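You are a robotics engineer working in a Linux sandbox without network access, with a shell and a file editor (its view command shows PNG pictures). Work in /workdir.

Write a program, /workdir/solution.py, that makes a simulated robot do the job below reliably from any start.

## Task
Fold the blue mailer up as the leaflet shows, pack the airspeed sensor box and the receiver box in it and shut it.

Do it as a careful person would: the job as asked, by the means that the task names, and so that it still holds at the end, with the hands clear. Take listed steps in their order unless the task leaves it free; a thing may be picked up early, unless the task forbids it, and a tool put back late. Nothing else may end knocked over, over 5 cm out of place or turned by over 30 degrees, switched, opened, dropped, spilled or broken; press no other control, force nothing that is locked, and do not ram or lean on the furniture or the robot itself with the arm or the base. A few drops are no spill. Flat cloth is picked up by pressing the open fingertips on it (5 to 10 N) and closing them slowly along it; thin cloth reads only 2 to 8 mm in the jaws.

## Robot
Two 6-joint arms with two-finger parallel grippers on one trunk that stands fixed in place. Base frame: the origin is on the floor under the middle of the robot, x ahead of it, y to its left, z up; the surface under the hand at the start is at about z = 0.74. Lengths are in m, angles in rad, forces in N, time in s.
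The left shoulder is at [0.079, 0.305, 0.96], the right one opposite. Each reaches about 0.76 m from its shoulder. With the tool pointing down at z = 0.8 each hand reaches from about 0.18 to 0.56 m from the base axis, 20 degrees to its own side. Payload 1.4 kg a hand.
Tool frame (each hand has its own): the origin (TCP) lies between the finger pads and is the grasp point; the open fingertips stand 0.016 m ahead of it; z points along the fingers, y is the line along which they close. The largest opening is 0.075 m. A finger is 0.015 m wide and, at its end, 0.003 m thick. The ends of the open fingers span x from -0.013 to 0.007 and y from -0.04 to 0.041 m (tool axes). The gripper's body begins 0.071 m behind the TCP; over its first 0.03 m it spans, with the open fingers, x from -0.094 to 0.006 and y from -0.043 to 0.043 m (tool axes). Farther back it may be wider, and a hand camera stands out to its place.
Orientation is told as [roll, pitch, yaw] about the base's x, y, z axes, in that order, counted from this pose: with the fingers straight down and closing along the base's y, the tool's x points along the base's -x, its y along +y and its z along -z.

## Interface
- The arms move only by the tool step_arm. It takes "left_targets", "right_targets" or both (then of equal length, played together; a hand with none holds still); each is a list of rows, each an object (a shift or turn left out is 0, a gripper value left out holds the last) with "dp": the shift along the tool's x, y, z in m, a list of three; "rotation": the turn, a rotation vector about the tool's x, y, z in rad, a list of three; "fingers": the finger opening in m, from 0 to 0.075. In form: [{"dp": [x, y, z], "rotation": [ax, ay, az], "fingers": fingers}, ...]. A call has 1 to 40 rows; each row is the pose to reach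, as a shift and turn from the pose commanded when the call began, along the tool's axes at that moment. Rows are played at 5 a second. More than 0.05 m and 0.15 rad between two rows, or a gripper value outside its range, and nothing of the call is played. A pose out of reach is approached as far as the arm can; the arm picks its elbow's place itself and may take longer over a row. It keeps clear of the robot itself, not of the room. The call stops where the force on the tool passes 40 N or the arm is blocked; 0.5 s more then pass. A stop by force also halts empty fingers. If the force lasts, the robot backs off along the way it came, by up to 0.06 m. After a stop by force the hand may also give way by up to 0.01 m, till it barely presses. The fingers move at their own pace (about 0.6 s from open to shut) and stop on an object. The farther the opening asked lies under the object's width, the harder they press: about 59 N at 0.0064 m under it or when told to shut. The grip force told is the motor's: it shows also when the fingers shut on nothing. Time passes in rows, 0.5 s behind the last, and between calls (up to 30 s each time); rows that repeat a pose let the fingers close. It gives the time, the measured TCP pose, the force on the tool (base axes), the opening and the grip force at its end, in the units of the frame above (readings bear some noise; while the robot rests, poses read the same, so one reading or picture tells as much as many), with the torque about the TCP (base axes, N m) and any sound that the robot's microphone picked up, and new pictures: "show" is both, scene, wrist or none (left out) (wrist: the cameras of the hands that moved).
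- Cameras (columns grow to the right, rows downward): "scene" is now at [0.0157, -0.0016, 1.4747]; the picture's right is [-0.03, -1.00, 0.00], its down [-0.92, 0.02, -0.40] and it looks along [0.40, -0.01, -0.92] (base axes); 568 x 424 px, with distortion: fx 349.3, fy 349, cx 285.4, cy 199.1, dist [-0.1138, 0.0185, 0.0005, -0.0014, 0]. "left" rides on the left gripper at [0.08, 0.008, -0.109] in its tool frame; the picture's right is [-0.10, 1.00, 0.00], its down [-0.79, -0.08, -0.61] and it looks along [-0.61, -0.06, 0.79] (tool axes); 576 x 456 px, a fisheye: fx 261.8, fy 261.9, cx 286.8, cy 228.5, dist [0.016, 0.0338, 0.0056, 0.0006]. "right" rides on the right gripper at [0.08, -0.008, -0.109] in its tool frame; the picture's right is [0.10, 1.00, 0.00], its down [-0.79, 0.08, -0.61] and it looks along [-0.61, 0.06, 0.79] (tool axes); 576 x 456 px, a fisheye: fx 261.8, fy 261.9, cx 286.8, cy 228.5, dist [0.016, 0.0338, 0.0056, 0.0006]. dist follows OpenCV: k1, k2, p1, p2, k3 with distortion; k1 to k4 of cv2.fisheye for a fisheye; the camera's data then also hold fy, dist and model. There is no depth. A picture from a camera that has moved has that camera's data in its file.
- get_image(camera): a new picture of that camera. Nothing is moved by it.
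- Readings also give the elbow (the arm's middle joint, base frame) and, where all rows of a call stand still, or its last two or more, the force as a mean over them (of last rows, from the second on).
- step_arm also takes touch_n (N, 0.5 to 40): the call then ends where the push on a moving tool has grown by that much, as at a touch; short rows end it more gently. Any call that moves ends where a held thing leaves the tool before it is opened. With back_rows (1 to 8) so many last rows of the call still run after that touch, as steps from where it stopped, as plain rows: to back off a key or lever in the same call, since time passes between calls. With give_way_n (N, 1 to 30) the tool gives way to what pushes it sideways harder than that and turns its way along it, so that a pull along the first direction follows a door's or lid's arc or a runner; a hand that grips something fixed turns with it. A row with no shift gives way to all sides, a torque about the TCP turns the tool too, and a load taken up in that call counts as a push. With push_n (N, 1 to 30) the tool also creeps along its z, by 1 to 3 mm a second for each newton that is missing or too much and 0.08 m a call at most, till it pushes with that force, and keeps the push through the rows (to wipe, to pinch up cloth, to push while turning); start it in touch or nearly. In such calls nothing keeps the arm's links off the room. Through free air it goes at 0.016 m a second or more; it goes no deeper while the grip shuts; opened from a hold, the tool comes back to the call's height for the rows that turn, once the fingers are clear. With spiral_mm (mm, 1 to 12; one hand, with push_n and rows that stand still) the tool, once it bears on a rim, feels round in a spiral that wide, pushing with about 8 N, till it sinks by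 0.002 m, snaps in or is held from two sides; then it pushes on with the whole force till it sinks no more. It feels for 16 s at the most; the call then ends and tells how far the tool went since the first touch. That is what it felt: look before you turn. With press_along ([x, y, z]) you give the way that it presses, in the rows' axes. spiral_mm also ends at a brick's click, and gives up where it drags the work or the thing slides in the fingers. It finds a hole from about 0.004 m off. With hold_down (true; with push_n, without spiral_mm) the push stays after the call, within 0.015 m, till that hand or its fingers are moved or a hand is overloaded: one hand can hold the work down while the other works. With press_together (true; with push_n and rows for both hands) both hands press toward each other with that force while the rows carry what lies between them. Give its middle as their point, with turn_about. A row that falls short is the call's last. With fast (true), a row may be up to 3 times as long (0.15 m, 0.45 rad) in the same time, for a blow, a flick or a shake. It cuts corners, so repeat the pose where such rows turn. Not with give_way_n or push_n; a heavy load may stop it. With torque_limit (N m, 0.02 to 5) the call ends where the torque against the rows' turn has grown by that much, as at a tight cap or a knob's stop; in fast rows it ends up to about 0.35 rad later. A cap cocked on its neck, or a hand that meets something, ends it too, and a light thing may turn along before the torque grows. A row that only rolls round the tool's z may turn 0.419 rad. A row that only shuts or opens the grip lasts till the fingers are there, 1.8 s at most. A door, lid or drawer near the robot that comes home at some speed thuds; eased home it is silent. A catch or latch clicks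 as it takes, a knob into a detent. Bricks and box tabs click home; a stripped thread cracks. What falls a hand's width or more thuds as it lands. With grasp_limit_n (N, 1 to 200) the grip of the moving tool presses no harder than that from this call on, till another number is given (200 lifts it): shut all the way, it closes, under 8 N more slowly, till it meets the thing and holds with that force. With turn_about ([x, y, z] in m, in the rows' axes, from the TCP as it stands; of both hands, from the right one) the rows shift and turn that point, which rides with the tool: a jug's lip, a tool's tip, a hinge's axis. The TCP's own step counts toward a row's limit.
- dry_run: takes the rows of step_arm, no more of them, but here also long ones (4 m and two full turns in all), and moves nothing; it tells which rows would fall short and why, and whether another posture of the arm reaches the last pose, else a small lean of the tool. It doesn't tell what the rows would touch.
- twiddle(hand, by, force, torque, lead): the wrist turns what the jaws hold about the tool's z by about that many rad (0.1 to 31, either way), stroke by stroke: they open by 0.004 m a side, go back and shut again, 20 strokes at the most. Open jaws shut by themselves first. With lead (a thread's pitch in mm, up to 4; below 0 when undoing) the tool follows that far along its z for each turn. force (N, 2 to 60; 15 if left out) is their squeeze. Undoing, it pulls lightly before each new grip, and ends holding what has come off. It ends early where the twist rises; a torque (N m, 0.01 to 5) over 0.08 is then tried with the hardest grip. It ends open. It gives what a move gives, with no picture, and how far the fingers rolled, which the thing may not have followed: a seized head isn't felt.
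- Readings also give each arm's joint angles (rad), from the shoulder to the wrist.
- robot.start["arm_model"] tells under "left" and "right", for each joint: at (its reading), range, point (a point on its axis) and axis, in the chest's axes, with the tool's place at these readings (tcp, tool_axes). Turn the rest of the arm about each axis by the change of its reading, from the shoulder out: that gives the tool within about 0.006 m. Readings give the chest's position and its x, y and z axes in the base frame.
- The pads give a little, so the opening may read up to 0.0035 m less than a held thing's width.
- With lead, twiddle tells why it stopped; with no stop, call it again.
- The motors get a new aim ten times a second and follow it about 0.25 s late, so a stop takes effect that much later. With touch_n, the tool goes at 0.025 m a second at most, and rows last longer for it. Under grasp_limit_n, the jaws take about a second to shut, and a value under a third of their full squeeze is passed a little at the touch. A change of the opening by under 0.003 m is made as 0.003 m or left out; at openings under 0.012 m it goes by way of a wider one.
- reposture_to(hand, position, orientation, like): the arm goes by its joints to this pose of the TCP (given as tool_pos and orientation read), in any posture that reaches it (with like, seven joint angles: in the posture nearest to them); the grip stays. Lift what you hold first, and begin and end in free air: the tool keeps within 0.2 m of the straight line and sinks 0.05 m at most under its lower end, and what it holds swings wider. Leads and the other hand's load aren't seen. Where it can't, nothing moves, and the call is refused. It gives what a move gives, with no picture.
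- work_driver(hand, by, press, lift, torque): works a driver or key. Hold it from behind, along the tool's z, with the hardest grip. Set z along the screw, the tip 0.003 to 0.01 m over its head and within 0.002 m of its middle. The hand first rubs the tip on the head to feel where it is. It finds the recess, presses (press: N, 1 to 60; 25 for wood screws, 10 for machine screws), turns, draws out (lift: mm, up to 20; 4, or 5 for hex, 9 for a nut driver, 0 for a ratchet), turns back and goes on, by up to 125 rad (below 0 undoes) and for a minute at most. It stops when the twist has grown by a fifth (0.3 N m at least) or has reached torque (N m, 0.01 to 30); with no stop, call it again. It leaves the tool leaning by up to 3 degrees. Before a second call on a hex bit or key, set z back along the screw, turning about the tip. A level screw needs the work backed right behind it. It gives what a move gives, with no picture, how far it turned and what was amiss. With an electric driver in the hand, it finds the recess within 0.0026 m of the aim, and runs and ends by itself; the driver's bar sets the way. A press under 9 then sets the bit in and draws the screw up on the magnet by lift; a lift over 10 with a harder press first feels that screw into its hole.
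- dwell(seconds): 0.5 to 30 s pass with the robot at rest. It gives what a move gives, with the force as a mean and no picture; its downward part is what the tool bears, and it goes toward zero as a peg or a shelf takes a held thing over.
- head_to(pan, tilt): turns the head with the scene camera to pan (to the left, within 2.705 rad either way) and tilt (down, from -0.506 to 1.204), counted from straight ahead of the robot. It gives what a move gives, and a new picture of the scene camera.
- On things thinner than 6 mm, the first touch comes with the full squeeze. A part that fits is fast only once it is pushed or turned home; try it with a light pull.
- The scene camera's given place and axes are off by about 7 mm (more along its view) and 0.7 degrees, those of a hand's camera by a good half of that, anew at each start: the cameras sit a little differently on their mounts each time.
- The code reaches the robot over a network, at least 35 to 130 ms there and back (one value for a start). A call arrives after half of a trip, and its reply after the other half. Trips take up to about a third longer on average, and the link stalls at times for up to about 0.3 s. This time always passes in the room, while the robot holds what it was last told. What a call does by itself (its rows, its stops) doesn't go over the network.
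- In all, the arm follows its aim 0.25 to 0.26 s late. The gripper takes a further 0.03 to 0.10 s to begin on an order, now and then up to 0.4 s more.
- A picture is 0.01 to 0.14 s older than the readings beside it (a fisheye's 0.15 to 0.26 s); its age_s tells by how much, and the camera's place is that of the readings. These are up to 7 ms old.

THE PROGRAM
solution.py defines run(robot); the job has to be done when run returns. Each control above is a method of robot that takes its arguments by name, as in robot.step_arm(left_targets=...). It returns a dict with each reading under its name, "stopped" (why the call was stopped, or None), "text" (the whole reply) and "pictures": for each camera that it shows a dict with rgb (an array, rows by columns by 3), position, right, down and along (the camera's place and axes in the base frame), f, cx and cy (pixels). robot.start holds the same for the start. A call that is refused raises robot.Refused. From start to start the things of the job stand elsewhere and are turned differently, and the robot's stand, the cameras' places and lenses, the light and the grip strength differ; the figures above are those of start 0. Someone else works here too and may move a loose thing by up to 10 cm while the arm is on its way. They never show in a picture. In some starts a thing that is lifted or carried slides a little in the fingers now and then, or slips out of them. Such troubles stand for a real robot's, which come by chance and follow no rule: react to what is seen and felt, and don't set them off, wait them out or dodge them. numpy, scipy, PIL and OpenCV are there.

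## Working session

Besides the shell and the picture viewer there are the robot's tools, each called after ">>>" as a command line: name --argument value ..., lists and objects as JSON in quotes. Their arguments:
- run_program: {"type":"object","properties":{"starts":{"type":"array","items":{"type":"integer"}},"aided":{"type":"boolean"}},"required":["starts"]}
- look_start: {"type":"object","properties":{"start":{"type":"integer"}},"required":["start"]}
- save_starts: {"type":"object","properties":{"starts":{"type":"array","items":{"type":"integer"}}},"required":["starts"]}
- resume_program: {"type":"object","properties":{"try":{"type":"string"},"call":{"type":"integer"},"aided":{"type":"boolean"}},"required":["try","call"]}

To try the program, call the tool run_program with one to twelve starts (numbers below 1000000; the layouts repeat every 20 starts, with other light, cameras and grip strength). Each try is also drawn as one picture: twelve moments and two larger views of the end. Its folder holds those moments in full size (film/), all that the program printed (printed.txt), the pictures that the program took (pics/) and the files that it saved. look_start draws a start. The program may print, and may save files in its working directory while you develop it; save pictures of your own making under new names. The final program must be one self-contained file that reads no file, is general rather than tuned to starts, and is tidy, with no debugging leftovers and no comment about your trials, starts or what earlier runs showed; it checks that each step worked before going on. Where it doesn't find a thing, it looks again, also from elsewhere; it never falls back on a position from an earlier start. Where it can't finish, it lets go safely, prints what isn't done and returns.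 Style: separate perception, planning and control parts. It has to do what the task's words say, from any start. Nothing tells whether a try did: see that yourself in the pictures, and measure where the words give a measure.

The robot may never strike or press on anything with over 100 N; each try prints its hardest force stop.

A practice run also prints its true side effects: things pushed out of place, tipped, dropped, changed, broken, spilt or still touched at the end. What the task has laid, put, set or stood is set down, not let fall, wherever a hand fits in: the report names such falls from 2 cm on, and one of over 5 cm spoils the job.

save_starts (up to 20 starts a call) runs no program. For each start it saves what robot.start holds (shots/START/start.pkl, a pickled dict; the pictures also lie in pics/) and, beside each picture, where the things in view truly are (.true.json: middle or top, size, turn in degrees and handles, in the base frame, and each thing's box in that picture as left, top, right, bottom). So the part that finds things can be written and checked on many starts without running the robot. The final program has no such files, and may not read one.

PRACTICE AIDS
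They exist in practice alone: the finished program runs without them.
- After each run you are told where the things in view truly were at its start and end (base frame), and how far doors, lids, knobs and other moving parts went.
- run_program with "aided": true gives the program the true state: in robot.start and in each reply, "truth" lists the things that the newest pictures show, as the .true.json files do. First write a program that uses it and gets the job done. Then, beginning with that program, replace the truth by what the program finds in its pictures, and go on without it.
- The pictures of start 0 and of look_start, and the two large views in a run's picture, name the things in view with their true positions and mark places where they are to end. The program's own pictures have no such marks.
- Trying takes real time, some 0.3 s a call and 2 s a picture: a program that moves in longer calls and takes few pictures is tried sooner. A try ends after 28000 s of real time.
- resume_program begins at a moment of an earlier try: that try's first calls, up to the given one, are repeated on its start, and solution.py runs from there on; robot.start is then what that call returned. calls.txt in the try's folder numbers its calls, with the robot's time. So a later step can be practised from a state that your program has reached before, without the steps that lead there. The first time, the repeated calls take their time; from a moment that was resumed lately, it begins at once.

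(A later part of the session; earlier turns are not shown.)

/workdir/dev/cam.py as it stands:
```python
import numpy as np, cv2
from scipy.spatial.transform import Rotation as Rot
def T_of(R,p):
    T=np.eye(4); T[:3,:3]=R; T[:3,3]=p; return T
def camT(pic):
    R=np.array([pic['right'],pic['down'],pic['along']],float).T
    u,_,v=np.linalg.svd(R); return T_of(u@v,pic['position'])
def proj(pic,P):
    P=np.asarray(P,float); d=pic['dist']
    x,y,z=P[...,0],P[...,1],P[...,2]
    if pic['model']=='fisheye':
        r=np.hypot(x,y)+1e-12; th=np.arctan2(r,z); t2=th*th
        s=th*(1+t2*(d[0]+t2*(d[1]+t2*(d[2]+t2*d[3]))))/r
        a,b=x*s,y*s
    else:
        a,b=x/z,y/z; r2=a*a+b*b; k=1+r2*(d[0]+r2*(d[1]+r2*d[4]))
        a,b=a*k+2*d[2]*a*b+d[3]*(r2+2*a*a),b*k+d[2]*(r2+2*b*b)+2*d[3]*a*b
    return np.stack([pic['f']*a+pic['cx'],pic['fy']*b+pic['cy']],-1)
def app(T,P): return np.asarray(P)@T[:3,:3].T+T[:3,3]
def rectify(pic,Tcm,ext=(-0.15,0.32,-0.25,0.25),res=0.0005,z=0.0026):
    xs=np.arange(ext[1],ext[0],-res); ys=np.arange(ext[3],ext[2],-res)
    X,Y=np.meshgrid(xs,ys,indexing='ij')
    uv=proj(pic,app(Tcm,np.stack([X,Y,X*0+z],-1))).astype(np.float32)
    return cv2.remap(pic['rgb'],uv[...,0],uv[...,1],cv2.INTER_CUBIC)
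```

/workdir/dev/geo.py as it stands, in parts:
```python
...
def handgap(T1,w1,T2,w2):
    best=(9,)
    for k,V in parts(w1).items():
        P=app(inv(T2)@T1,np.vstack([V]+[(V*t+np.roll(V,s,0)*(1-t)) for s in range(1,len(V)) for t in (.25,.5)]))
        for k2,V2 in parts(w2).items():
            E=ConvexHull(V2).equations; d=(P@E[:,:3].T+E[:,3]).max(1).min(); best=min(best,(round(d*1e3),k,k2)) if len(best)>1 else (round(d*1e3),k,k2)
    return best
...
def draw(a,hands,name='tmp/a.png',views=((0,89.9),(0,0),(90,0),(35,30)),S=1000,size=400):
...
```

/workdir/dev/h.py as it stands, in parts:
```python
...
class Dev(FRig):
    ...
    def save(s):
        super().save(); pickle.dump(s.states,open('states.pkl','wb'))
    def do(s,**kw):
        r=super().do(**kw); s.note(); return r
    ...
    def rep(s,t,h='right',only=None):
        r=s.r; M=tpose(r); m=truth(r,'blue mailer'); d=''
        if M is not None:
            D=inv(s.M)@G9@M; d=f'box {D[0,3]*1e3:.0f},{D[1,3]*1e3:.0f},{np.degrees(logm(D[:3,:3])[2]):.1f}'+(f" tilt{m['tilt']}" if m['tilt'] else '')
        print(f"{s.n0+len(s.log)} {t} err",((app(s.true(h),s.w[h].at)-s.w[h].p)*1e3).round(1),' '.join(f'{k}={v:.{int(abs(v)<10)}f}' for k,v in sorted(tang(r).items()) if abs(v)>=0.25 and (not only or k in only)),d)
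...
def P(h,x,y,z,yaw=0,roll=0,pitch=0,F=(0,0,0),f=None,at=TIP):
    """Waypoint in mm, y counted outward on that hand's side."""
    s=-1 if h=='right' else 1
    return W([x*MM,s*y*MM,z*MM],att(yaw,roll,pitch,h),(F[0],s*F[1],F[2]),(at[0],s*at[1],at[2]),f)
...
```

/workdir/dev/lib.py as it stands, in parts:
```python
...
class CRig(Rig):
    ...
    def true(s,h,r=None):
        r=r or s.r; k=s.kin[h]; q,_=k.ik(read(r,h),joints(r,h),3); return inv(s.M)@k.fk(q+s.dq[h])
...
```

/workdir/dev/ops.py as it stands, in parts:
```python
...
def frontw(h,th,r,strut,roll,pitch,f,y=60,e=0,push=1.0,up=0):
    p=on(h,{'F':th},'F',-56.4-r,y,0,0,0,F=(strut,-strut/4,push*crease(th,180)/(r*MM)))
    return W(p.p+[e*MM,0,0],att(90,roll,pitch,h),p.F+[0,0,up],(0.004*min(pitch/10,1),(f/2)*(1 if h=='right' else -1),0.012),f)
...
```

```bash
cd /workdir; cat dev/lib.py dev/geo.py
```

```text
import numpy as np, cv2, pickle, time
from scipy.spatial.transform import Rotation as Rot
from cam import *
np.set_printoptions(precision=4,suppress=True,linewidth=200)
R0=np.diag([-1.,1,-1])
HANDS=('left','right')
def rpy(o): return Rot.from_euler('xyz',o).as_matrix()@R0
def expm(v): return cv2.Rodrigues(np.asarray(v,float))[0]
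def logm(R): return Rot.from_matrix(R).as_rotvec()
def Rx(a): return expm([np.radians(a),0,0])
def Ry(a): return expm([0,np.radians(a),0])
def Rz(a): return expm([0,0,np.radians(a)])
inv=np.linalg.inv
J6=[0,1,3,4,5,6]
class Kin:
    def __init__(s,start,h):
        m=start['arm_model'][h]
        C=T_of(np.array(start['chest axes']).T,start['chest position'])
        s.at=np.array(m['at'])[J6]; s.pt=app(C,np.array(m['point'])[J6]); ax=np.array(m['axis'])[J6]@C[:3,:3].T
        s.ax=ax/np.linalg.norm(ax,axis=1)[:,None]
        s.lo,s.hi=np.array(m['range'])[J6].T
        u,_,v=np.linalg.svd(np.array(m['tool_axes']).T)
        s.T0=C@T_of(u@v,m['tcp'])
    def chain(s,q):
        R=np.eye(3); t=np.zeros(3); P=[]; A=[]
        for i in range(6):
            P.append(R@s.pt[i]+t); A.append(R@s.ax[i])
            Ri=expm(s.ax[i]*(q[i]-s.at[i]))
            t=t+R@(s.pt[i]-Ri@s.pt[i]); R=R@Ri
        return T_of(R,t)@s.T0,np.array(P),np.array(A)
    def fk(s,q): return s.chain(q)[0]
    def jac(s,q):
        T,P,A=s.chain(q); return T,np.vstack([np.cross(A,T[:3,3]-P).T,A.T])
    def ik(s,T,q,n=40):
        q=np.array(q,float)
        for _ in range(n):
            F,J=s.jac(q); e=np.r_[T[:3,3]-F[:3,3],logm(T[:3,:3]@F[:3,:3].T)]
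            if np.abs(e).max()<1e-5: break
            d=np.linalg.solve(J.T@J+1e-5*np.eye(6),J.T@e); q+=d*min(1,0.4/np.abs(d).max())
        return q,np.abs(e).max()
    def margin(s,q): return np.minimum(q-s.lo,s.hi-q).min()
def read(r,h): return T_of(rpy(r[h+'_orientation']),r[h+'_tool_pos'])
def joints(r,h): return np.array(r[h+'_joint angles'])[J6]
def lerp(A,B,t): return T_of(A[:3,:3]@expm(logm(A[:3,:3].T@B[:3,:3])*t),A[:3,3]+(B[:3,3]-A[:3,3])*t)
def line(A,B,ds=0.03,da=0.12):
    n=int(max(np.linalg.norm(B[:3,3]-A[:3,3])/ds,np.linalg.norm(logm(A[:3,:3].T@B[:3,:3]))/da))+1
    return [lerp(A,B,k/n) for k in range(1,n+1)]
class Rig:
    def __init__(s,robot):
        s.robot=robot; s.r=robot.start; s.log=[]
        s.kin={h:Kin(s.r,h) for h in HANDS}
        s.cmd={h:read(s.r,h) for h in HANDS}
    def play(s,paths,fingers={},hold=1,show='none',tag='',**kw):
        n=max(len(p) for p in paths.values())+hold
        paths={h:list(p)+[p[-1]]*(n-len(p)) for h,p in paths.items()}
        for a in range(0,n,40):
            args={}
            for h,p in paths.items():
                C=inv(s.cmd[h]); rows=[]
                for i,T in enumerate(p[a:a+40]):
                    D=C@T; row=dict(dp=D[:3,3].tolist(),rotation=logm(D[:3,:3]).tolist())
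                    if h in fingers:
                        f=fingers[h]; row['fingers']=float(f if np.isscalar(f) else f[min(a+i,len(f)-1)])
                    rows.append(row)
                args[h+'_targets']=rows; s.cmd[h]=p[a:a+40][-1]
            s.r=r=s.robot.step_arm(**args,show=show if a+40>=n else 'none',**kw)
            s.log.append(dict(r,cmd=dict(s.cmd),tag=tag))
            odd=[l for l in r['text'].split('\n') if 'reach' in l or 'sound' in l or 'stop' in l.lower() or 'heard' in l]
            if odd or r['stopped']:
                print('!!',len(s.log),tag,r['stopped'],odd)
                if r['stopped'] or any('reach' in l for l in odd):
                    raise RuntimeError('stopped')
        return r
    def go(s,h,T,f=None,ds=0.03,da=0.12,**kw):
        return s.play({h:line(s.cmd[h],T,ds,da)},{} if f is None else {h:f},**kw)
    def gojoint(s,h,T,f=None,**kw):
        k=s.kin[h]; q0,_=k.ik(s.cmd[h],joints(s.r,h)); q1,e=k.ik(T,q0)
        if e>1e-3 or k.margin(q1)<0.03: print('unreach',h,q1); return None
        n=int(np.abs(q1-q0).max()/0.1)+1
        while True:
            P=[k.fk(q0+(q1-q0)*i/n) for i in range(n+1)]
            if all(np.linalg.norm(b[:3,3]-a[:3,3])<0.045 and np.linalg.norm(logm(a[:3,:3].T@b[:3,:3]))<0.14 for a,b in zip(P,P[1:])): break
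            n+=1
        return s.play({h:P[1:]},{} if f is None else {h:f},**kw)
    def pic(s,c):
        r=s.robot.get_image(camera=c); r={**s.r,**r}; s.log.append(dict(r,cmd=dict(s.cmd),tag='pic')); return r
    def save(s): pickle.dump((s.robot.start,s.log),open('log.pkl','wb'))
def truth(r,name):
    for t in r.get('truth',[]):
        if t['name']==name: return t
def mailer_T(r):
    t=truth(r,'blue mailer'); return T_of(Rz(t['yaw']+90),[*t['centre'][:2],0.74])
def angles(r):
    return ' '.join(''.join(w[0] for w in t['name'].split()[2:]).upper()+'=%.0f'%t['now'] for t in sorted(r.get('truth',[]),key=lambda t:t['name']) if 'now' in t and 'mailer' in t['name'] and abs(t['now'])>=0.5)
class CRig(Rig):
    """Works in true mailer coordinates with given calibration."""
    def __init__(s,robot,dq,cm,M):
        super().__init__(robot); s.dq={h:np.radians(dq[h]) for h in HANDS}; s.M=M; s.cm=cm
        s.goal={h:s.true(h) for h in HANDS}; s.q={h:joints(s.r,h)+s.dq[h] for h in HANDS}
    def true(s,h,r=None):
        r=r or s.r; k=s.kin[h]; q,_=k.ik(read(r,h),joints(r,h),3); return inv(s.M)@k.fk(q+s.dq[h])
    def tip(s,h): return app(s.true(h),[0,0,0.016])
    def run(s,paths,fingers={},**kw):
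        out={}
        for h,P in paths.items():
            k=s.kin[h]; out[h]=[]
            for T in P:
                q,e=k.ik(s.M@T,s.q[h]); s.q[h]=q
                if e>1e-3 or k.margin(q-s.dq[h])<0.01: raise RuntimeError(f'unreachable {h} {q} {T[:3,3]}')
                out[h].append(k.fk(q-s.dq[h]))
            s.goal[h]=P[-1]
        return s.play(out,fingers,**kw)
    def via(s,h,Ts,f=None,ds=0.03,da=0.12,**kw):
        P=[];A=s.goal[h]
        for T in Ts: P+=line(A,T,ds,da); A=T
        return s.run({h:P},{} if f is None else {h:f},**kw)
def tool(tip,R,at=(0,0,0.016)): return T_of(R,np.array(tip)-R@np.array(at))
DQ9=dict(left=[-1.07,1.11,-0.48,1.7,0.88,-1.41],right=[1.66,-0.39,1.49,-3.17,0.75,-1.73])
CM9=dict(left=[-3.29,1.2,4.28,0.15,-0.08,0.17],right=[-1.28,2.85,2.76,-0.39,-0.25,-0.17])
M9=T_of(Rz(22),[0.315,-0.036,0.74])@T_of(Rz(0.88),[0.0023,0.0026,0])
KP=np.array([80,80,80,12,12,10.])
class W:
    """Waypoint: point `at` of the tool at `p`, attitude R, exerting force F there, opening f."""
    def __init__(s,p,R,F=(0,0,0),at=(0,0,0.012),f=None):
        s.p=np.array(p,float); s.R=R; s.F=np.array(F,float); s.at=np.array(at,float); s.f=f
    @property
    def T(s): return tool(s.p,s.R,s.at)
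    def mix(a,b,t):
        pa=app(a.T,b.at)
        return W(pa+(b.p-pa)*t,a.R@expm(logm(a.R.T@b.R)*t),a.F+(b.F-a.F)*t,b.at,b.f if a.f is None or b.f is None else a.f+(b.f-a.f)*t)
class FRig(CRig):
    def __init__(s,*a):
        super().__init__(*a); s.w={h:W(s.goal[h][:3,3],s.goal[h][:3,:3],at=(0,0,0),f=min(max(s.r[h+'_gripper_width'],0),0.075)) for h in HANDS}
    def expand(s,h,ws,ds,da,df=3):
        P=[];a=s.w[h]
        for b in ws:
            if b.f is None: b.f=a.f
            n=int(max(np.linalg.norm(b.p-app(a.T,b.at))/ds,np.linalg.norm(b.T[:3,3]-a.T[:3,3])/0.035,np.linalg.norm(logm(a.R.T@b.R))/da,np.linalg.norm(b.F-a.F)/df))+1
            P+=[a.mix(b,k/n) for k in range(1,n+1)]; a=b
        return P
    def do(s,ds=0.03,da=0.11,**kw):
        out={};fs={}
        for h in HANDS:
            if h not in kw: continue
            P=s.expand(h,kw.pop(h),ds,da); k=s.kin[h]; out[h]=[]; fs[h]=[w.f for w in P]; q=s.q[h]
            for w in P:
                q,e=k.ik(s.M@w.T,q); T,J=k.jac(q); F=s.M[:3,:3]@w.F
                qc=q-s.dq[h]+J.T@np.r_[F,np.cross(T[:3,:3]@w.at,F)]/KP
                if e>1e-3 or k.margin(qc)<0.01: raise RuntimeError(f'unreachable {h} {q} {w.p}')
                out[h].append(k.fk(qc))
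            s.w[h]=P[-1]; s.q[h]=q
        return s.play(out,fs,**kw)
    def rep(s,t,h='right',r=None):
        r=r or s.r; m=truth(r,'blue mailer')
        print(t,(app(s.true(h),s.w[h].at)*1e3).round(0),r[h+'_ft_force'],angles(r),(('tilt',m['tilt']) if m['tilt'] else '') if m else '')
def cs(a): return np.cos(np.radians(a)),np.sin(np.radians(a))
from lib import *
from scipy.spatial import ConvexHull
MM=1e-3
def rect(x0,x1,y0,y1): return [(x0,y0),(x1,y0),(x1,y1),(x0,y1)]
def sym(p): return p+[(x,-y) for x,y in p[::-1]]
PAN={}   # name: parent, hinge point, axis, outline
PAN['base']=(None,None,None,rect(-56.4,56.4,-93.2,93.2))
PAN['F']=('base',(-56.4,0),(0,1),sym([(-109.5,0),(-112.4,7),(-119.5,10),(-119.5,90),(-56.4,90)]))
PAN['B']=('base',(56.4,0),(0,-1),rect(56.4,119.3,-90,90))
PAN['L']=('B',(119.3,0),(0,-1),rect(119.3,229.2,-82,82))
PAN['T']=('L',(229.2,0),(0,-1),sym([(229.2,77.6),(268,77.6),(278,75),(285.3,67.6),(288,57.6)]))
for c,s in (('l',1),('r',-1)):
    m=lambda p:[(x,s*y) for x,y in p]
    ear=[(59.6,90),(117.2,90),(115.6,119),(101.2,141.6),(60,141.6)]
    PAN[c+'BE']=('B',(0,s*90),(s,0),m(ear)); PAN[c+'FE']=('F',(0,s*90),(s,0),m([(-x,y) for x,y in ear]))
    PAN[c+'O']=('base',(0,s*93.2),(s,0),m(rect(-57.2,57.2,93.2,156.3)))
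    PAN[c+'P']=(c+'O',(0,s*156.3),(s,0),m(rect(-53.4,53.4,156.3,163)))
    PAN[c+'I']=(c+'P',(0,s*163),(s,0),m([(-53.4,163),(53.4,163),(50.6,223.6),(-50.6,223.6)]))
    PAN[c+'W']=('L',(0,s*82),(s,0),m([(120.4,82),(126.8,100),(135,111.5),(144,120),(156,129),(168.8,136),(204,136),(223,84),(223,82)]))
def frames(a):
    T={}
    for n,(par,p,ax,_) in PAN.items():
        if par is None: T[n]=np.eye(4); continue
        p=np.array([*p,1.3])*MM; R=expm(np.radians(a.get(n,0))*np.array([*ax,0.])); T[n]=T[par]@T_of(R,p-R@p)
    return T
def polys(a):
    T=frames(a); return {n:app(T[n],np.c_[np.array(v[3]),np.full(len(v[3]),1.3)]*MM) for n,v in PAN.items()}
def _grid(o):
    o=np.array(o,np.float32); lo,hi=o.min(0),o.max(0)
    P=[(x,y) for x in np.arange(lo[0],hi[0],4) for y in np.arange(lo[1],hi[1],4) if cv2.pointPolygonTest(o,(float(x),float(y)),False)>0]
    for a,b in zip(o,np.roll(o,-1,0)): P+=list(a+(b-a)*np.linspace(0,1,int(np.linalg.norm(b-a)/2)+2)[:,None])
    return np.c_[np.array(P),np.full(len(P),1.3)]*MM
GRID={n:_grid(v[3]) for n,v in PAN.items()}
def boxp(x0,x1,y0,y1,z0,z1): return np.array([(x,y,z) for x in(x0,x1) for y in(y0,y1) for z in(z0,z1)],float)
def parts(w):
    w=w*500; o={}
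    for s,c in ((1,'+'),(-1,'-')):
        sec=lambda z,x0,x1,t:[(x,s*(w+y),z) for x in(x0,x1) for y in(0,t)]
        o['tip'+c]=np.array(sec(12,-8,3,2.3)+sec(0,-18,4,4))
        o['fin'+c]=np.array(sec(0,-18,4,4)+sec(-12,-29,4,6)+sec(-42,-55,6,17))
        o['root'+c]=np.array(sec(-42,-55,6,17)+sec(-58,-99,7,23)+sec(-72,-99,8,max(43-w,8) if w>16 else 27))
    o['body']=boxp(-94,6,-43,43,-101,-71)
    t=np.arange(8)*np.pi/4; o['motor']=np.array([(-44+33*np.cos(a),33*np.sin(a),z) for a in t for z in(-101,-270)])
    Rc=Ry(-37.7); o['cam']=boxp(-21,21,-21,21,-25,0)@Rc.T+[80,0,-109]
    o['stalk']=np.vstack([boxp(-15,-10,-6,6,-150,-140),boxp(85,90,-6,6,-145,-135)])
    return {k:v*MM for k,v in o.items()}
def clear(T,w,a,lim=0.008,skip=('tip',)):
    Fr=frames(a); out=[]; Ti=inv(T)
    for k,V in parts(w).items():
        if k.startswith(skip): continue
        E=ConvexHull(V).equations
        z=app(T,V)[:,2].min()
        if z<lim and not k.startswith('fin'): out.append((k,'table',z))
        for n in PAN:
            d=(app(Ti@Fr[n],GRID[n])@E[:,:3].T+E[:,3]).max(1).min()-0.0013
            if d<lim: out.append((k,n,d))
    return ' '.join(f'{k}/{n}:{d*1e3:.0f}' for k,n,d in sorted(out,key=lambda o:o[2])[:5])
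def handgap(T1,w1,T2,w2):
    best=(9,)
    for k,V in parts(w1).items():
        P=app(inv(T2)@T1,np.vstack([V]+[(V*t+np.roll(V,s,0)*(1-t)) for s in range(1,len(V)) for t in (.25,.5)]))
        for k2,V2 in parts(w2).items():
            E=ConvexHull(V2).equations; d=(P@E[:,:3].T+E[:,3]).max(1).min(); best=min(best,(round(d*1e3),k,k2)) if len(best)>1 else (round(d*1e3),k,k2)
    return best
def chest(T,w):
    d=9
    for k,V in parts(w).items():
        P=app(T,np.vstack([V]+[(V*t+np.roll(V,s,0)*(1-t)) for s in range(1,len(V)) for t in (.25,.5)]))
        d=min(d,np.hypot(np.maximum(P[:,0]-0.17,0),np.maximum(np.abs(P[:,2]-0.868)-0.028,0)).min())
    return round(d*1e3)
def draw(a,hands,name='tmp/a.png',views=((0,89.9),(0,0),(90,0),(35,30)),S=1000,size=400):
    faces=[(P,(200,110,50)) for P in polys(a).values()]
    for T,w in hands:
        for V in parts(w).values():
            H=ConvexHull(V); faces+=[(app(T,V[f]),(110,110,110)) for f in H.simplices]
    ims=[]
    for az,el in views:
        c,s=cs(az); ce,se=cs(el); f=np.array([c*ce,s*ce,-se]); r=np.array([s,-c,0]); u=np.cross(r,f); im=np.full((size,size,3),255,np.uint8); Z=np.full((size,size),9.)
        yy,xx=np.mgrid[:size,:size]
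        for P,col in faces:
            Q=P-[0,0,0.08]; uv=np.c_[size/2+S*Q@r,size/2-S*Q@u]; d=Q@f; m=np.zeros((size,size),np.uint8); cv2.fillPoly(m,[uv.round().astype(np.int32)],1); m=m>0
            co=np.linalg.lstsq(np.c_[uv,np.ones(len(uv))],d,rcond=None)[0]; D=np.clip(co[0]*xx[m]+co[1]*yy[m]+co[2],d.min(),d.max()); n=np.linalg.svd(P-P.mean(0))[2][2]
            ok=D<Z[m]; iy,ix=yy[m][ok],xx[m][ok]; Z[iy,ix]=D[ok]; im[iy,ix]=np.array(col)*(0.55+0.6*abs(n@[0.3,0.5,0.8]))
        ims.append(im)
    cv2.imwrite(name,np.hstack(ims))
def att(yaw=0,roll=0,pitch=0,h='right'):
    """Right-hand attitude; mirrored for the left. roll>0 leans the hand outward, pitch>0 camera down."""
    s=1 if h=='right' else -1
    return Rz(s*yaw)@Rx(s*roll)@Ry(-pitch)@R0
_st=pickle.load(open('/workdir/shots/9/start.pkl','rb')); KIN={h:Kin(_st,h) for h in HANDS}
def reach(h,T,x0=0.39,y0=0):
    k=KIN[h]; Tb=T_of(np.eye(3),[x0,y0,0.74])@T; s=1 if h=='right' else -1
    q,e=k.ik(Tb,[s*0.5,0.6,1.8,0.6,1.57,0],80)
    m=np.minimum(q-k.lo,k.hi-q); return ('FAIL' if e>1e-3 else f'm{m.min():.2f}(j{m.argmin()+1})')+f' ch{chest(Tb,0)}'
```

```bash
cd /workdir; cat dev/h.py dev/ops.py dev/mock.py dev/opt.py dev/mos.py; cat solution.py
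```

```text
from geo import *
import glob, os
G9=M9@inv(T_of(Rz(21.9),[0.3153,-0.0361,0.74]))
ST9=pickle.load(open('/workdir/shots/9/start.pkl','rb'))
ABBR={'front wall':'F','back wall':'B','lid':'L','tuck flap':'T'}
for w_,c_ in (('left','l'),('right','r')):
    for k_,v_ in (('outer wall','O'),('wall top','P'),('inner wall','I'),('back ear','BE'),('front ear','FE'),('lid wing','W')): ABBR[w_+' '+k_]=c_+v_
def tang(r):
    T={ABBR.get(t['name'][12:],t['name']):t for t in r.get('truth',[]) if 'now' in t and 'mailer' in t['name']}; a={k:t['now'] for k,t in T.items()}; M=tpose(r)
    if M is not None:
        for n,s,kids in (('B',1,('L','lBE','rBE')),('F',-1,('lFE','rFE'))):
            v=[app(inv(M),T[k]['pivot']) for k in kids if k in T]
            if n not in a and v: a[n]=float(np.degrees(np.arctan2(v[0][2]-0.0013,s*v[0][0]-0.0564)).round())
    return a
PIV={'F':(-56.4,0),'B':(56.4,0),'lO':(0,93.2),'rO':(0,-93.2)}
def tpose(r):
    t=truth(r,'blue mailer')
    if not t: return None
    A=[(0,0)];B=[t['centre'][:2]]
    for u in r['truth']:
        n=ABBR.get(u['name'][12:])
        if n in PIV and 'pivot' in u: A.append(PIV[n]); B.append(u['pivot'][:2])
    A=np.array(A)*MM;B=np.array(B); yaw=(t['yaw']+90+90)%180-90
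    if len(A)>2:
        a=A-A.mean(0); b=B-B.mean(0); yaw=np.clip(np.degrees(np.arctan2((a[:,0]*b[:,1]-a[:,1]*b[:,0]).sum(),(a*b).sum())),yaw-.5,yaw+.5)
    R=Rz(yaw); return T_of(R,[*(B.mean(0)-R[:2,:2]@A.mean(0)),0.74])
class Dev(FRig):
    def __init__(s,robot,run=None,call=0):
        st=robot.start; robot.start=ST9; super().__init__(robot,DQ9,CM9,M9); robot.start=st; s.r=st; s.states={}; s.n0=call
        if run:
            s.states={k:v for k,v in pickle.load(open(glob.glob(f'/workdir/runs/{run}*')[0]+'/states.pkl','rb')).items() if k<=call}
            s.cmd,s.w,s.q,s.M,r=s.states[call]; s.cmd=dict(s.cmd); s.w=dict(s.w); s.q=dict(s.q)
            if st['time']==0: s.r=r; robot.resume(r,s.cmd)
    def note(s):
        s.states[s.n0+len(s.log)]=(dict(s.cmd),dict(s.w),dict(s.q),s.M.copy(),{k:v for k,v in s.r.items() if k!='pictures'})
    def save(s):
        super().save(); pickle.dump(s.states,open('states.pkl','wb'))
    def do(s,**kw):
        r=super().do(**kw); s.note(); return r
    def wait(s,t):
        s.r=s.robot.dwell(seconds=t); s.log.append(dict(s.r,tag='dwell',cmd=dict(s.cmd))); s.note()
    def setM(s,M):
        D=inv(M)@s.M; s.M=M
        s.w={h:W(app(D,w.p),D[:3,:3]@w.R,D[:3,:3]@w.F,w.at,w.f) for h,w in s.w.items()}; s.note()
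    def sync(s):
        M=tpose(s.r)
        if M is not None: s.setM(G9@M)
    def rep(s,t,h='right',only=None):
        r=s.r; M=tpose(r); m=truth(r,'blue mailer'); d=''
        if M is not None:
            D=inv(s.M)@G9@M; d=f'box {D[0,3]*1e3:.0f},{D[1,3]*1e3:.0f},{np.degrees(logm(D[:3,:3])[2]):.1f}'+(f" tilt{m['tilt']}" if m['tilt'] else '')
        print(f"{s.n0+len(s.log)} {t} err",((app(s.true(h),s.w[h].at)-s.w[h].p)*1e3).round(1),' '.join(f'{k}={v:.{int(abs(v)<10)}f}' for k,v in sorted(tang(r).items()) if abs(v)>=0.25 and (not only or k in only)),d)
TIP=(0,0,0.012)
def P(h,x,y,z,yaw=0,roll=0,pitch=0,F=(0,0,0),f=None,at=TIP):
    """Waypoint in mm, y counted outward on that hand's side."""
    s=-1 if h=='right' else 1
    return W([x*MM,s*y*MM,z*MM],att(yaw,roll,pitch,h),(F[0],s*F[1],F[2]),(at[0],s*at[1],at[2]),f)
def chk(h,w,a,x0=0.39,y0=0): return reach(h,w.T,x0,y0)+' '+clear(w.T,w.f or 0,a)
from h import *
LOW=(0,0.0375,0.012)   # tip of the outer finger when open
OT={'left':'right','right':'left'}
def up(g,h,dz=0.06,f=None):
    w=g.w[h]; g.do(**{h:[W(w.p,w.R,at=w.at),W(w.p+[0,0,dz],w.R,at=w.at,f=f)]},ds=0.02)
def park(g,h,show='none'):
    w=P(h,-30,230,170,0,25,10,f=0.075); g.do(**{h:[w]},show=show)
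def drag(g,x0,y0,yaw=0,pt=(95,75),N=6,tries=5,gain=1.55):
    goal=g.want=G9@T_of(Rz(yaw),[x0,y0,0.74])
    for k in range(tries):
        D=inv(g.M)@goal; ang=np.degrees(logm(D[:3,:3])[2])
        if np.linalg.norm(D[:2,3])<0.012 and abs(ang)<3: break
        ws={}; n=max(int(abs(ang)/10)+1,int(np.linalg.norm(D[:2,3])/0.025)+1)
        for h in HANDS:
            p=P(h,*pt,2.6).p; ps=[app(lerp(np.eye(4),D,gain*i/n),p) for i in range(n+1)]
            def A(p): return g.M[:3,:3].T@att(0,12,np.interp(app(g.M,p)[0],[0.3,0.6],[0,25]),h)
            d=ps[-1]-p; d*=0.8*N/(np.linalg.norm(d)+0.001); F=np.array([0,0,-N])
            ws[h]=[[W(p+[0,0,0.05],A(p),f=0)],[W(p+[0,0,0.006],A(p)),W(p,A(p),F),W(p,A(p),F)],[W(q,A(q),F+d) for q in ps+ps[-1:]]+[W(ps[-1],A(ps[-1]),F*0.5),W(ps[-1]+[0,0,0.01],A(ps[-1])),W(ps[-1]+[0,0,0.05],A(ps[-1]))]]
        for i,ds in enumerate((0.03,0.015,0.03)): g.do(**{h:ws[h][i] for h in HANDS},ds=ds,hold=[0,1,0][i])
        g.sync(); print('drag',(inv(G9)@g.M)[:2,3].round(3),np.degrees(logm((inv(G9)@g.M)[:3,:3])[2]).round(1))
def hold(g,h,x,y,a,F=14):
    g.do(**{h:[P(h,x,y,60,*a,f=0)]}); g.do(**{h:[P(h,x,y,9,*a),P(h,x,y,2.6,*a),P(h,x,y,2.6,*a,F=(0,0,-F))]},ds=0.015,hold=2)
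def pry(g,h,Q,e,L,top,F=2.2,show='none'):
    """Q(d,z,Fin,Fup): waypoint d mm outward; lifts the edge at d=e, L from its hinge, by friction."""
    g.do(**{h:[Q(e+8,12,0,0),Q(e+6,0,0,-3),Q(e+3,0,2,-2),Q(e,0,3.5,-2),Q(e,0,F,-2)]},ds=0.006); g.rep('touch',h)
    ws=[]
    for a in np.linspace(0,top,int(top*L/57/10)+2)[1:]:
        c,s=cs(a); ws.append(Q(e-L+L*c,L*s,F*c,1.0))
    g.do(**{h:ws},ds=0.03,show=show); g.rep('lift',h)
    g.do(**{h:[Q(e-L+L*c+3,L*s,0,0),Q(e+14,L*s,0,0)]}); g.rep('off',h)
def barc(th,y,r,p,F=1.5,rad=45):
    c,s=cs(th); return P('right',56.4+rad*c+5*s,y,rad*s-3*c+1,0,r,p,F=(-F*s,0,F*c))
def pry(g,h,Q,L,top,F=8,show='none',rep=True):
    """Q(d,z,Fin,Fup): waypoint d mm outward of the edge."""
    g.do(**{h:[Q(12,30,0,0)]},hold=0); g.do(**{h:[Q(12,12,0,0),Q(9,4,0,0)]},hold=0)
    g.do(**{h:[Q(8,0,0,-2),Q(8,0,0,-2.5),Q(0,0,4,-2.5),Q(0,0,5,-2.5),Q(0,0,F,-4),Q(0,0,F,-4)]},hold=0)
    u=(Q(1,0,0,0).p-Q(0,0,0,0).p)*1e3; e=(app(g.true(h),g.w[h].at)-g.w[h].p)*1e3; d0=e@u; z0=e[2]
    ws=[]
    for a in np.linspace(0,top,int(top*L/57/8)+2)[1:]:
        c,s=cs(a); ws.append(Q(d0+L*c-L,z0+L*s,F*c,2-0.6*F*s))
    g.do(**{h:ws},ds=0.03,hold=0,show=show)
    if rep: g.rep(f'lift {d0:.1f} {z0:.1f}',h)
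    d,z=d0+L*c-L,z0+L*s
    g.do(**{h:[Q(d+4,z,0,0),Q(16,z,0,0),Q(16,z+25,0,0)]},hold=0)
    if rep: g.rep('off',h)
def on(h,a,n,x,y,z,yaw,roll,pitch=0,F=(0,0,0),f=None,at=TIP):
    """Waypoint given in the flat coordinates of panel n (side panels without l/r), with the folds at angles a."""
    c=h[0]; a={(k if k in PAN else c+k):v for k,v in a.items()}; T=frames(a)[n if n in PAN else c+n]; w=P(h,x,y,z,yaw,roll,pitch,F,f,at)
    return W(app(T,w.p),T[:3,:3]@w.R,T[:3,:3]@w.F,w.at,f)
def crease(th,L):
    t=np.radians(th); return 0.085*L/113*min(t,0.19+0.445*(t-0.19))
def wingw(h,th,om,psi=18,e=-3,push=1.0,lid=0):
    w=on(h,{'B':th,'L':lid,'W':om},'W',188,112+e,1.3,psi,90,f=0); p=on(h,{'B':th},'B',119.3,100,1.3,0,0,F=(0,0,push*crease(th,180)/0.063))
    return W(p.p,w.R,p.F,app(inv(w.T),p.p),0)
def shift(g,h,x0,y0,yaw=0):
    g.want=G9@T_of(Rz(yaw),[x0,y0,0.74]); D=inv(g.M)@g.want; w=g.w[h]
    g.do(**{h:[W(w.p,w.R,(0,0,-2),at=w.at),W(app(D,w.p),D[:3,:3]@w.R,(2,0,-2),at=w.at)]},ds=0.015,da=0.05,hold=2); g.sync()
def frontw(h,th,r,strut,roll,pitch,f,y=60,e=0,push=1.0,up=0):
    p=on(h,{'F':th},'F',-56.4-r,y,0,0,0,F=(strut,-strut/4,push*crease(th,180)/(r*MM)))
    return W(p.p+[e*MM,0,0],att(90,roll,pitch,h),p.F+[0,0,up],(0.004*min(pitch/10,1),(f/2)*(1 if h=='right' else -1),0.012),f)
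def touch(g,h,Q,F=8):
    g.do(**{h:[Q(12,30,0,0)]},hold=0); g.do(**{h:[Q(12,12,0,0),Q(9,4,0,0)]},hold=0)
    g.do(**{h:[Q(8,0,0,-2),Q(8,0,0,-2.5),Q(0,0,4,-2.5),Q(0,0,5,-2.5),Q(0,0,F,-4),Q(0,0,F,-4)]},hold=0)
    u=(Q(1,0,0,0).p-Q(0,0,0,0).p)*1e3; e=(app(g.true(h),g.w[h].at)-g.w[h].p)*1e3; return e@u,e[2]
# local pre-check of solution.py: python dev/mock.py [run call]
import sys,os,runpy,io,contextlib; sys.path.insert(0,'/workdir/dev')
from h import *
import h as H
class Mock:
    Refused=RuntimeError
    def __init__(s,st):
        s.start=st; s.r=dict(st); s.cmd={h:read(st,h) for h in HANDS}; s.q={h:joints(st,h) for h in HANDS}; s.n=0; s.f={h:st[h+'_gripper_width'] for h in HANDS}
    def step_arm(s,show=None,**kw):
        s.n+=1; worst=(99,); gap=(99,); path={}
        for h in HANDS:
            C=s.cmd[h]; prev=C; path[h]=[]
            for row in kw.get(h+'_targets',[]):
                T=C@T_of(expm(row['rotation']),row['dp']); D=inv(prev)@T; prev=T; s.f[h]=row.get('fingers',s.f[h])
                assert np.linalg.norm(D[:3,3])<0.05 and np.linalg.norm(logm(D[:3,:3]))<0.15,'row too long'
                s.q[h],e=KIN[h].ik(T,s.q[h]); path[h].append((T,s.f[h]))
            for T,f in path[h][::-3]: worst=min(worst,(chest(T,f),h))
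            s.cmd[h]=prev; s.r[h+'_tool_pos']=list(prev[:3,3]); s.r[h+'_orientation']=list(Rot.from_matrix(prev[:3,:3]@R0.T).as_euler('xyz')); s.r[h+'_joint angles']=list(np.insert(s.q[h],2,0))
        n=max(map(len,path.values()))
        for i in range(n-1,-1,-4):
            a,b=[path[h][i] if path[h] else (s.cmd[h],s.f[h]) for h in HANDS]
            if np.linalg.norm(a[0][:3,3]-b[0][:3,3])<0.25: gap=min(gap,handgap(*a,*b))
        if worst[0]<8 or gap[0]<12: print('WARN call',s.n,'chest',worst,'hands',gap,file=sys.stderr)
        s.r=dict(s.r,time=s.r['time']+0.2*n+0.5,text='',stopped=None); return s.r
    def dwell(s,seconds): s.n+=1; s.r=dict(s.r,time=s.r['time']+seconds); return s.r
    def resume(s,r,cmd): s.r=dict(r); s.cmd=dict(cmd); s.q={h:joints(r,h) for h in HANDS}; s.f={h:r[h+'_gripper_width'] for h in HANDS}
st=dict(ST9,truth=pickle.load(open('/workdir/runs/016_start9/log.pkl','rb'))[0]['truth'])
os.chdir('/workdir/tmp'); m=Mock(st)
import ops
H.Dev.sync=lambda s:s.setM(getattr(s,'want',s.M))
with contextlib.redirect_stdout(io.StringIO()): runpy.run_path('/workdir/solution.py')['run'](m)
print('mock ok',m.n,'calls',round(m.r['time']-st['time']),'s')
from h import *
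from functools import lru_cache
from scipy.optimize import minimize
@lru_cache(None)
def hulls(w):
    o=[]
    for k,V in parts(w).items():
        E=np.unique(ConvexHull(V).equations.round(6),axis=0)
        S=np.unique(np.vstack([V]+[(V*t+np.roll(V,s,0)*(1-t)) for s in range(1,len(V)) for t in (.25,.5)]).round(3),axis=0)
        o.append((k,V,E,S[::3]))
    return o
def cloud(a,drop=()):
    Fr=frames(a); return np.vstack([app(Fr[n],GRID[n])[::2] for n in PAN if n not in drop and (n=='base' or app(Fr[n],GRID[n])[:,2].max()>0.004)])
def score(h,w,C,x0,y0,other=None,finw=2.5,detail=False):
    T=w.T; Q=app(inv(T),C); Tb=T_of(np.eye(3),[x0,y0,0.74])@T; v={}
    for k,V,E,S in hulls(w.f or 0):
        if k.startswith('tip'): continue
        fin=k.startswith('fin'); d=(Q@E[:,:3].T+E[:,3]).max(1).min()-0.0013
        v[k]=min(d,app(T,V)[:,2].min())*1e3*(finw if fin else 1)+(6 if fin else 0)
        Pb=app(Tb,S); v['ch'+k]=np.hypot(np.maximum(Pb[:,0]-0.17,0),np.maximum(np.abs(Pb[:,2]-0.868)-0.028,0)).min()*1e3-10
        if other is not None: v['o'+k]=(app(inv(T),other)@E[:,:3].T+E[:,3]).max(1).min()*1e3-10
    k=KIN[h]; s=1 if h=='right' else -1; q,e=k.ik(Tb,[s*0.5,0.6,1.8,0.6,1.57,0],30); m=np.minimum(q-k.lo,k.hi-q)
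    v[f'j{m.argmin()+1}']=m.min()*80-e*1000
    if detail: return ' '.join(f'{k}:{d:.0f}' for k,d in sorted(v.items(),key=lambda t:t[1])[:3])
    return -np.log(np.exp(-np.array(list(v.values()))/3).sum())*3
def handpts(w): return np.vstack([app(w.T,S) for k,V,E,S in hulls(w.f or 0)])
def best(h,p,states,x0=0.39,y0=0,other=None,f=0,at=TIP,seeds=((0,30,0),(45,30,0),(-45,30,0),(90,0,30),(-90,0,-20),(0,10,30)),n=3,drop=()):
    C=np.vstack([cloud(a,drop) for a in states]); O=None if other is None else np.vstack([handpts(o) for o in other]); res=[]
    for s in seeds:
        r=minimize(lambda x:-score(h,P(h,*p,*x,f=f,at=at),C,x0,y0,O),s,method='Nelder-Mead',options=dict(initial_simplex=np.vstack([s,s+15*np.eye(3)]),xatol=2,fatol=0.3,maxfev=90))
        res.append((r.fun,r.x))
    out=[]
    for fv,x in sorted(res,key=lambda t:t[0]):
        if any(np.abs(x-o).max()<15 for o in out): continue
        out.append(x); print('   ',p,x.round(0),score(h,P(h,*p,*x,f=f,at=at),C,x0,y0,O,detail=True))
        if len(out)>=n: break
    return out[0]
import sys,glob,cv2,numpy as np
# usage: mos.py run cam [last n] : mosaic of a run's pictures
d=sorted(glob.glob(f'/workdir/runs/{sys.argv[1]}*'))[-1]; cam=sys.argv[2]; n=int(sys.argv[3]) if len(sys.argv)>3 else 6
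fs=sorted(glob.glob(f'{d}/pics/*_{cam}.png'))[-n:]; ims=[]
for f in fs:
    im=cv2.imread(f)
    if cam=='scene': im=cv2.resize(im[70:290,110:400],None,fx=1.7,fy=1.7,interpolation=cv2.INTER_CUBIC)
    im=(255*(im/255.)**0.7).astype(np.uint8); cv2.putText(im,f[-13:-4],(5,15),0,0.5,(0,255,255)); ims.append(im)
c=min(3,len(ims)); ims+=[ims[0]*0]*(-len(ims)%c)
cv2.imwrite('/workdir/tmp/a.png',np.vstack([np.hstack(ims[i:i+c]) for i in range(0,len(ims),c)]))
import sys; sys.path.insert(0,'/workdir/dev')
from ops import *
def run(robot):
    g=Dev(robot,'044',45); h='right'
    try:
        g.do(right=[P(h,-120,60,80,90,-8,12,f=0.05)])
        hold(g,'left',24,40,(90,-6,38),F=22); g.rep('held'); g.sync()
        Q=lambda d,z,a,b:P(h,-119.5-d,35,z,90,-8,12,F=(a,-a/4*(a>5),b),at=(0.004,-0.025,0.012),f=0.05)
        d,z=touch(g,h,Q); g.rep(f'touch {d:.1f} {z:.1f}')
        F=lambda *a,**k:frontw(h,*a,e=-d,**k)
        g.do(right=[F(th,63,8,-8,12+th/4,0.05,35,up=2) for th in (7,14,22,30,38)],hold=0); g.rep('38')
        g.do(right=[F(50,62,6,-8,27,0.05,35,up=1),F(62,61,3,-9,32,0.045,35),F(80,54,0,-10,35,0.04,40)],hold=0); g.rep('80')
        g.do(right=[F(100,50,0,-12,38,0.03,50),F(120,50,0,-14,38,0.03)]); g.rep('120')
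        g.do(right=[F(140,50,0,-14,38,0.03,push=1.2)],show='both'); g.rep('140')
        g.wait(20); g.rep('hold')
        g.do(right=[F(110,50,0,-14,38,0.03,push=0.3),F(80,50,0,-12,35,0.03,push=0),F(65,58,0,-12,35,0.03,push=0)]); up(g,h); g.wait(5); g.rep('rest')
    finally: g.save()
```

```bash
cd /workdir; cat > solution.py <<'E'
import sys; sys.path.insert(0,'/workdir/dev')
from ops import *
def run(robot):
    g=Dev(robot,'045',48); h='right'
    try:
        Q=lambda d,z,a,b:P(h,-119.5-d,35,z,90,-6,6,F=(a,-a/4*(a>5),b),at=(0.003,-0.025,0.012),f=0.05)
        g.do(right=[Q(12,30,0,0)]); g.do(right=[Q(10,4,0,0)]); g.rep('near')
        g.do(right=[Q(10,0,0,-2.5)]); g.rep('2.5')
        g.do(right=[Q(10,0,0,-6)]); g.rep('6')
        g.do(right=[Q(0,0,4,-4)]); g.rep('in4')
        g.do(right=[Q(0,0,8,-4)],show='wrist'); g.rep('in8')
        e=(app(g.true(h),g.w[h].at)-g.w[h].p)*1e3; d=-e[0]
        F=lambda *a,**k:frontw(h,*a,e=-d,**k)
        for th in (7,14,22,30,38):
            g.do(right=[F(th,63,8,-6,6+th/2.5,0.05,35,up=2)],hold=0); g.rep(f'{th}')
    finally: g.save()
E
python dev/mock.py
```

```text
mock ok 11 calls 140 sWARN call 2 chest (48, 'right') hands (6, 'body', 'root-')
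WARN call 3 chest (47, 'right') hands (4, 'body', 'root-')
WARN call 4 chest (45, 'right') hands (4, 'body', 'root-')
WARN call 5 chest (69, 'right') hands (5, 'body', 'root-')
WARN call 6 chest (85, 'right') hands (7, 'body', 'root+')
```

```bash
cd /workdir/dev; cat > /tmp/t.py <<'E'
import sys; sys.path.insert(0,'/workdir/dev')
from ops import *
st=pickle.load(open(glob.glob('/workdir/runs/045*')[0]+'/states.pkl','rb'))
print({k:(v[1]['left'].p*1e3).round(0).tolist()+(v[1]['right'].p*1e3).round(0).tolist() for k,v in st.items() if k>44})
a=P('right',-119.5,35,0,90,-6,6,at=(0.003,-0.025,0.012),f=0.05); b=P('left',24,40,2.6,90,-6,38,f=0)
print(handgap(a.T,a.f,b.T,0))
draw({'B':78},[(a.T,a.f),(b.T,0)],'/workdir/tmp/a.png')
E
python /tmp/t.py
```

```text
{45: [10.0, 58.0, 90.0, -97.0, -101.0, 100.0], 46: [10.0, 58.0, 90.0, -120.0, -60.0, 80.0], 47: [24.0, 40.0, 60.0, -120.0, -60.0, 80.0], 48: [24.0, 40.0, 3.0, -120.0, -60.0, 80.0], 49: [24.0, 40.0, 3.0, -132.0, -35.0, 30.0], 50: [24.0, 40.0, 3.0, -128.0, -35.0, 4.0], 51: [24.0, 40.0, 3.0, -120.0, -35.0, 0.0], 52: [24.0, 40.0, 3.0, -105.0, -35.0, 39.0], 53: [24.0, 40.0, 3.0, -65.0, -40.0, 54.0], 54: [24.0, 40.0, 3.0, -31.0, -60.0, 45.0], 55: [24.0, 40.0, 3.0, -17.0, -60.0, 34.0], 56: [24.0, 40.0, 3.0, -17.0, -60.0, 34.0], 57: [24.0, 40.0, 3.0, -80.0, -60.0, 53.0], 58: [24.0, 40.0, 3.0, -80.0, -60.0, 113.0], 59: [24.0, 40.0, 3.0, -80.0, -60.0, 113.0]}
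(27, 'root-', 'body')
```

View /workdir/tmp/a.png

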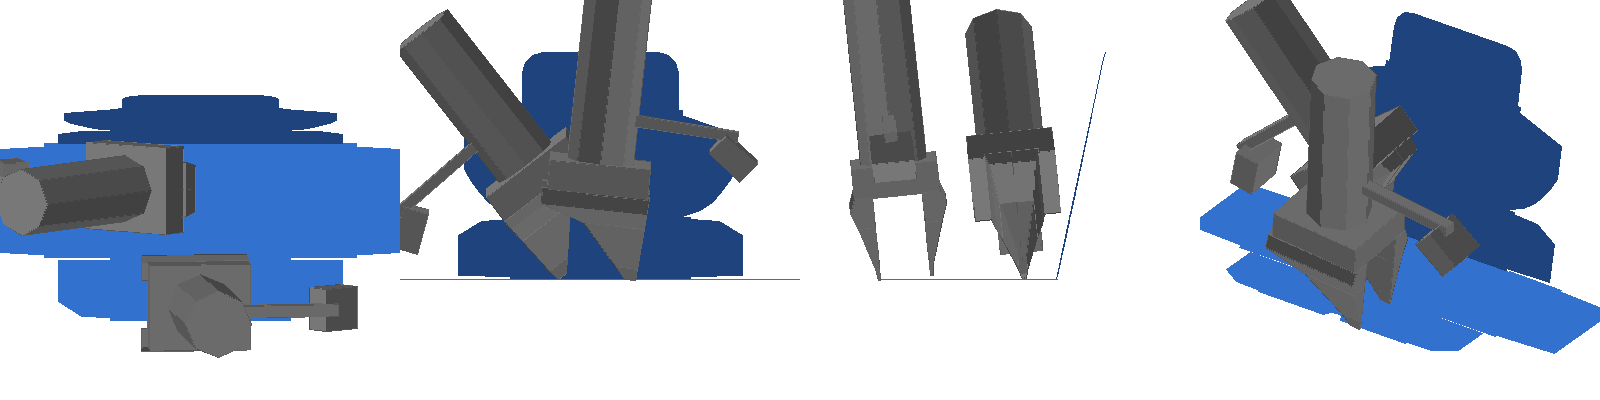

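>>> resume_program --try "045_start9" --call 48 --aided true

```text
start 9: the program ran to its end; ended at 140 s after 11 calls; force stops 0; side effects: spares is still touched; picture: runs/046_start9/film.png
truly, at the start (base frame, m): blue mailer middle [0.315, -0.036, 0.741], turned -68.0 degrees; airspeed sensor box middle [0.467, 0.218, 0.749], turned -48.0 degrees; blue mailer inside top [0.319, -0.035, 0.743], turned -68.0 degrees; receiver box middle [0.572, -0.236, 0.749], turned -75.0 degrees; carbon tube middle [0.367, 0.462, 0.759], turned 0.0 degrees; spruce stringer middle [0.367, 0.422, 0.758], turned 0.0 degrees; leading edge strip middle [0.367, 0.375, 0.765], turned 0.0 degrees; battery pack middle [0.357, -0.465, 0.75], turned -86.0 degrees; strip holder middle [0.367, 0.38, 0.75], turned -90.0 degrees; trailing edge strip middle [0.367, 0.312, 0.76], turned 0.0 degrees; clamp bar middle [0.337, -0.615, 0.746], turned -90.0 degrees; autopilot middle [0.462, -0.465, 0.748], turned -180.0 degrees; satellite antenna middle [0.552, -0.465, 0.773], turned -90.0 degrees; peg strip middle [0.337, -0.765, 0.749], turned -90.0 degrees; blue mailer right inner wall middle [0.387, -0.217, 0.741], turned to 0.0 degrees (shut 90.0, open 0.0); antenna holder middle [0.552, -0.465, 0.75], turned -90.0 degrees
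truly, at the end (base frame, m): blue mailer middle [0.374, -0.01, 0.741], turned -86.0 degrees; airspeed sensor box middle [0.467, 0.218, 0.749], turned -48.0 degrees; blue mailer inside top [0.378, -0.01, 0.743], turned -86.0 degrees; receiver box middle [0.577, -0.218, 0.749], turned -75.0 degrees; blue mailer back wall middle [0.437, -0.006, 0.772], turned to 77.6 degrees (shut 90.0, open 0.0); blue mailer left back ear middle [0.429, 0.109, 0.771], turned to -1.2 degrees (shut 90.0, open 0.0); blue mailer left outer wall middle [0.365, 0.115, 0.742], turned to 0.1 degrees (shut 90.0, open 0.0); blue mailer front wall middle [0.287, -0.016, 0.742], turned to 0.2 degrees (shut 90.0, open 0.0); blue mailer left wall top middle [0.363, 0.149, 0.742], turned to -0.1 degrees (shut 90.0, open 0.0); blue mailer lid middle [0.455, -0.004, 0.857], turned to 1.0 degrees (shut 90.0, open 0.0); blue mailer left lid wing middle [0.447, 0.101, 0.857], turned to 0.1 degrees (shut 90.0, open 0.0); blue mailer left front ear middle [0.28, 0.098, 0.742], turned to 0.6 degrees (shut 90.0, open 0.0); blue mailer right front ear middle [0.296, -0.131, 0.742], turned to 1.2 degrees (shut 90.0, open 0.0); blue mailer right outer wall middle [0.383, -0.135, 0.742], turned to 0.1 degrees (shut 90.0, open 0.0); blue mailer left inner wall middle [0.36, 0.184, 0.742], turned to 0.1 degrees (shut 90.0, open 0.0); blue mailer right back ear middle [0.446, -0.12, 0.771], turned to -1.2 degrees (shut 90.0, open 0.0)
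truly, parts that move: blue mailer right inner wall turns from 90 (shut) to 0 (open) degrees: 0 at the start, 0 to 0 on the way, 0 at the end; blue mailer left lid wing turns from 90 (shut) to 0 (open) degrees: 0.1 at the start, 0.1 to 0.1 on the way, 0.1 at the end; blue mailer lid turns from 90 (shut) to 0 (open) degrees: 1.1 at the start, 1 to 1.1 on the way, 1 at the end; blue mailer left back ear turns from 90 (shut) to 0 (open) degrees: -1.2 at the start, -1.2 to -1.2 on the way, -1.2 at the end; blue mailer back wall turns from 90 (shut) to 0 (open) degrees: 79.3 at the start, 77.6 to 79.3 on the way, 77.6 at the end; blue mailer right front ear turns from 90 (shut) to 0 (open) degrees: 1.3 at the start, 1.2 to 1.3 on the way, 1.2 at the end; blue mailer left outer wall turns from 90 (shut) to 0 (open) degrees: -0 at the start, -0 to 0.1 on the way, 0.1 at the end; blue mailer left wall top turns from 90 (shut) to 0 (open) degrees: -0.1 at the start, -0.1 to -0.1 on the way, -0.1 at the end
50 near err [-2.6  1.5 -1.3] B=78 F=1.2 L=1.1 lBE=-1.2 lFE=0.6 rFE=1.3 rO=0.3 box -0,0,0.0
51 2.5 err [-2.7  1.4  2.5] B=78 F=1.2 L=1.1 lBE=-1.2 lFE=0.6 rBE=-1.2 rFE=1.3 rO=0.3 box -0,0,0.0
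52 6 err [-2.   0.7  2.1] B=78 F=1.2 L=1.1 lBE=-1.2 lFE=0.6 rBE=-1.2 rFE=1.3 rO=0.3 box -0,0,0.0
53 in4 err [1.3 0.7 2.5] B=78 F=0.5 L=1.1 lBE=-1.2 lFE=0.6 rFE=1.2 box 1,-0,0.4
54 in8 err [2.3 1.6 2.6] B=78 F=0.4 L=1.1 lBE=-1.2 lFE=0.6 rFE=1.2 box 1,-0,0.4
55 7 err [0.6 1.5 0. ] B=78 F=4.8 L=1.1 lBE=-1.2 lFE=0.6 rFE=1.2 box 2,-0,0.6
56 14 err [31.5 18.  10.4] B=78 L=1.0 lBE=-1.2 lFE=0.6 rBE=-1.2 rFE=1.2 box 4,-0,1.5
57 22 err [31.6 18.6  8.8] B=78 L=1.0 lBE=-1.2 lFE=0.6 rBE=-1.2 rFE=1.2 box 4,-0,1.5
58 30 err [39.9 19.9 11.9] B=78 L=1.0 lBE=-1.2 lFE=0.6 rBE=-1.2 rFE=1.2 box 4,-0,1.5
59 38 err [44.7 19.7 14.3] B=78 L=1.0 lBE=-1.2 lFE=0.6 rBE=-1.2 rFE=1.2 box 4,-0,1.5
```

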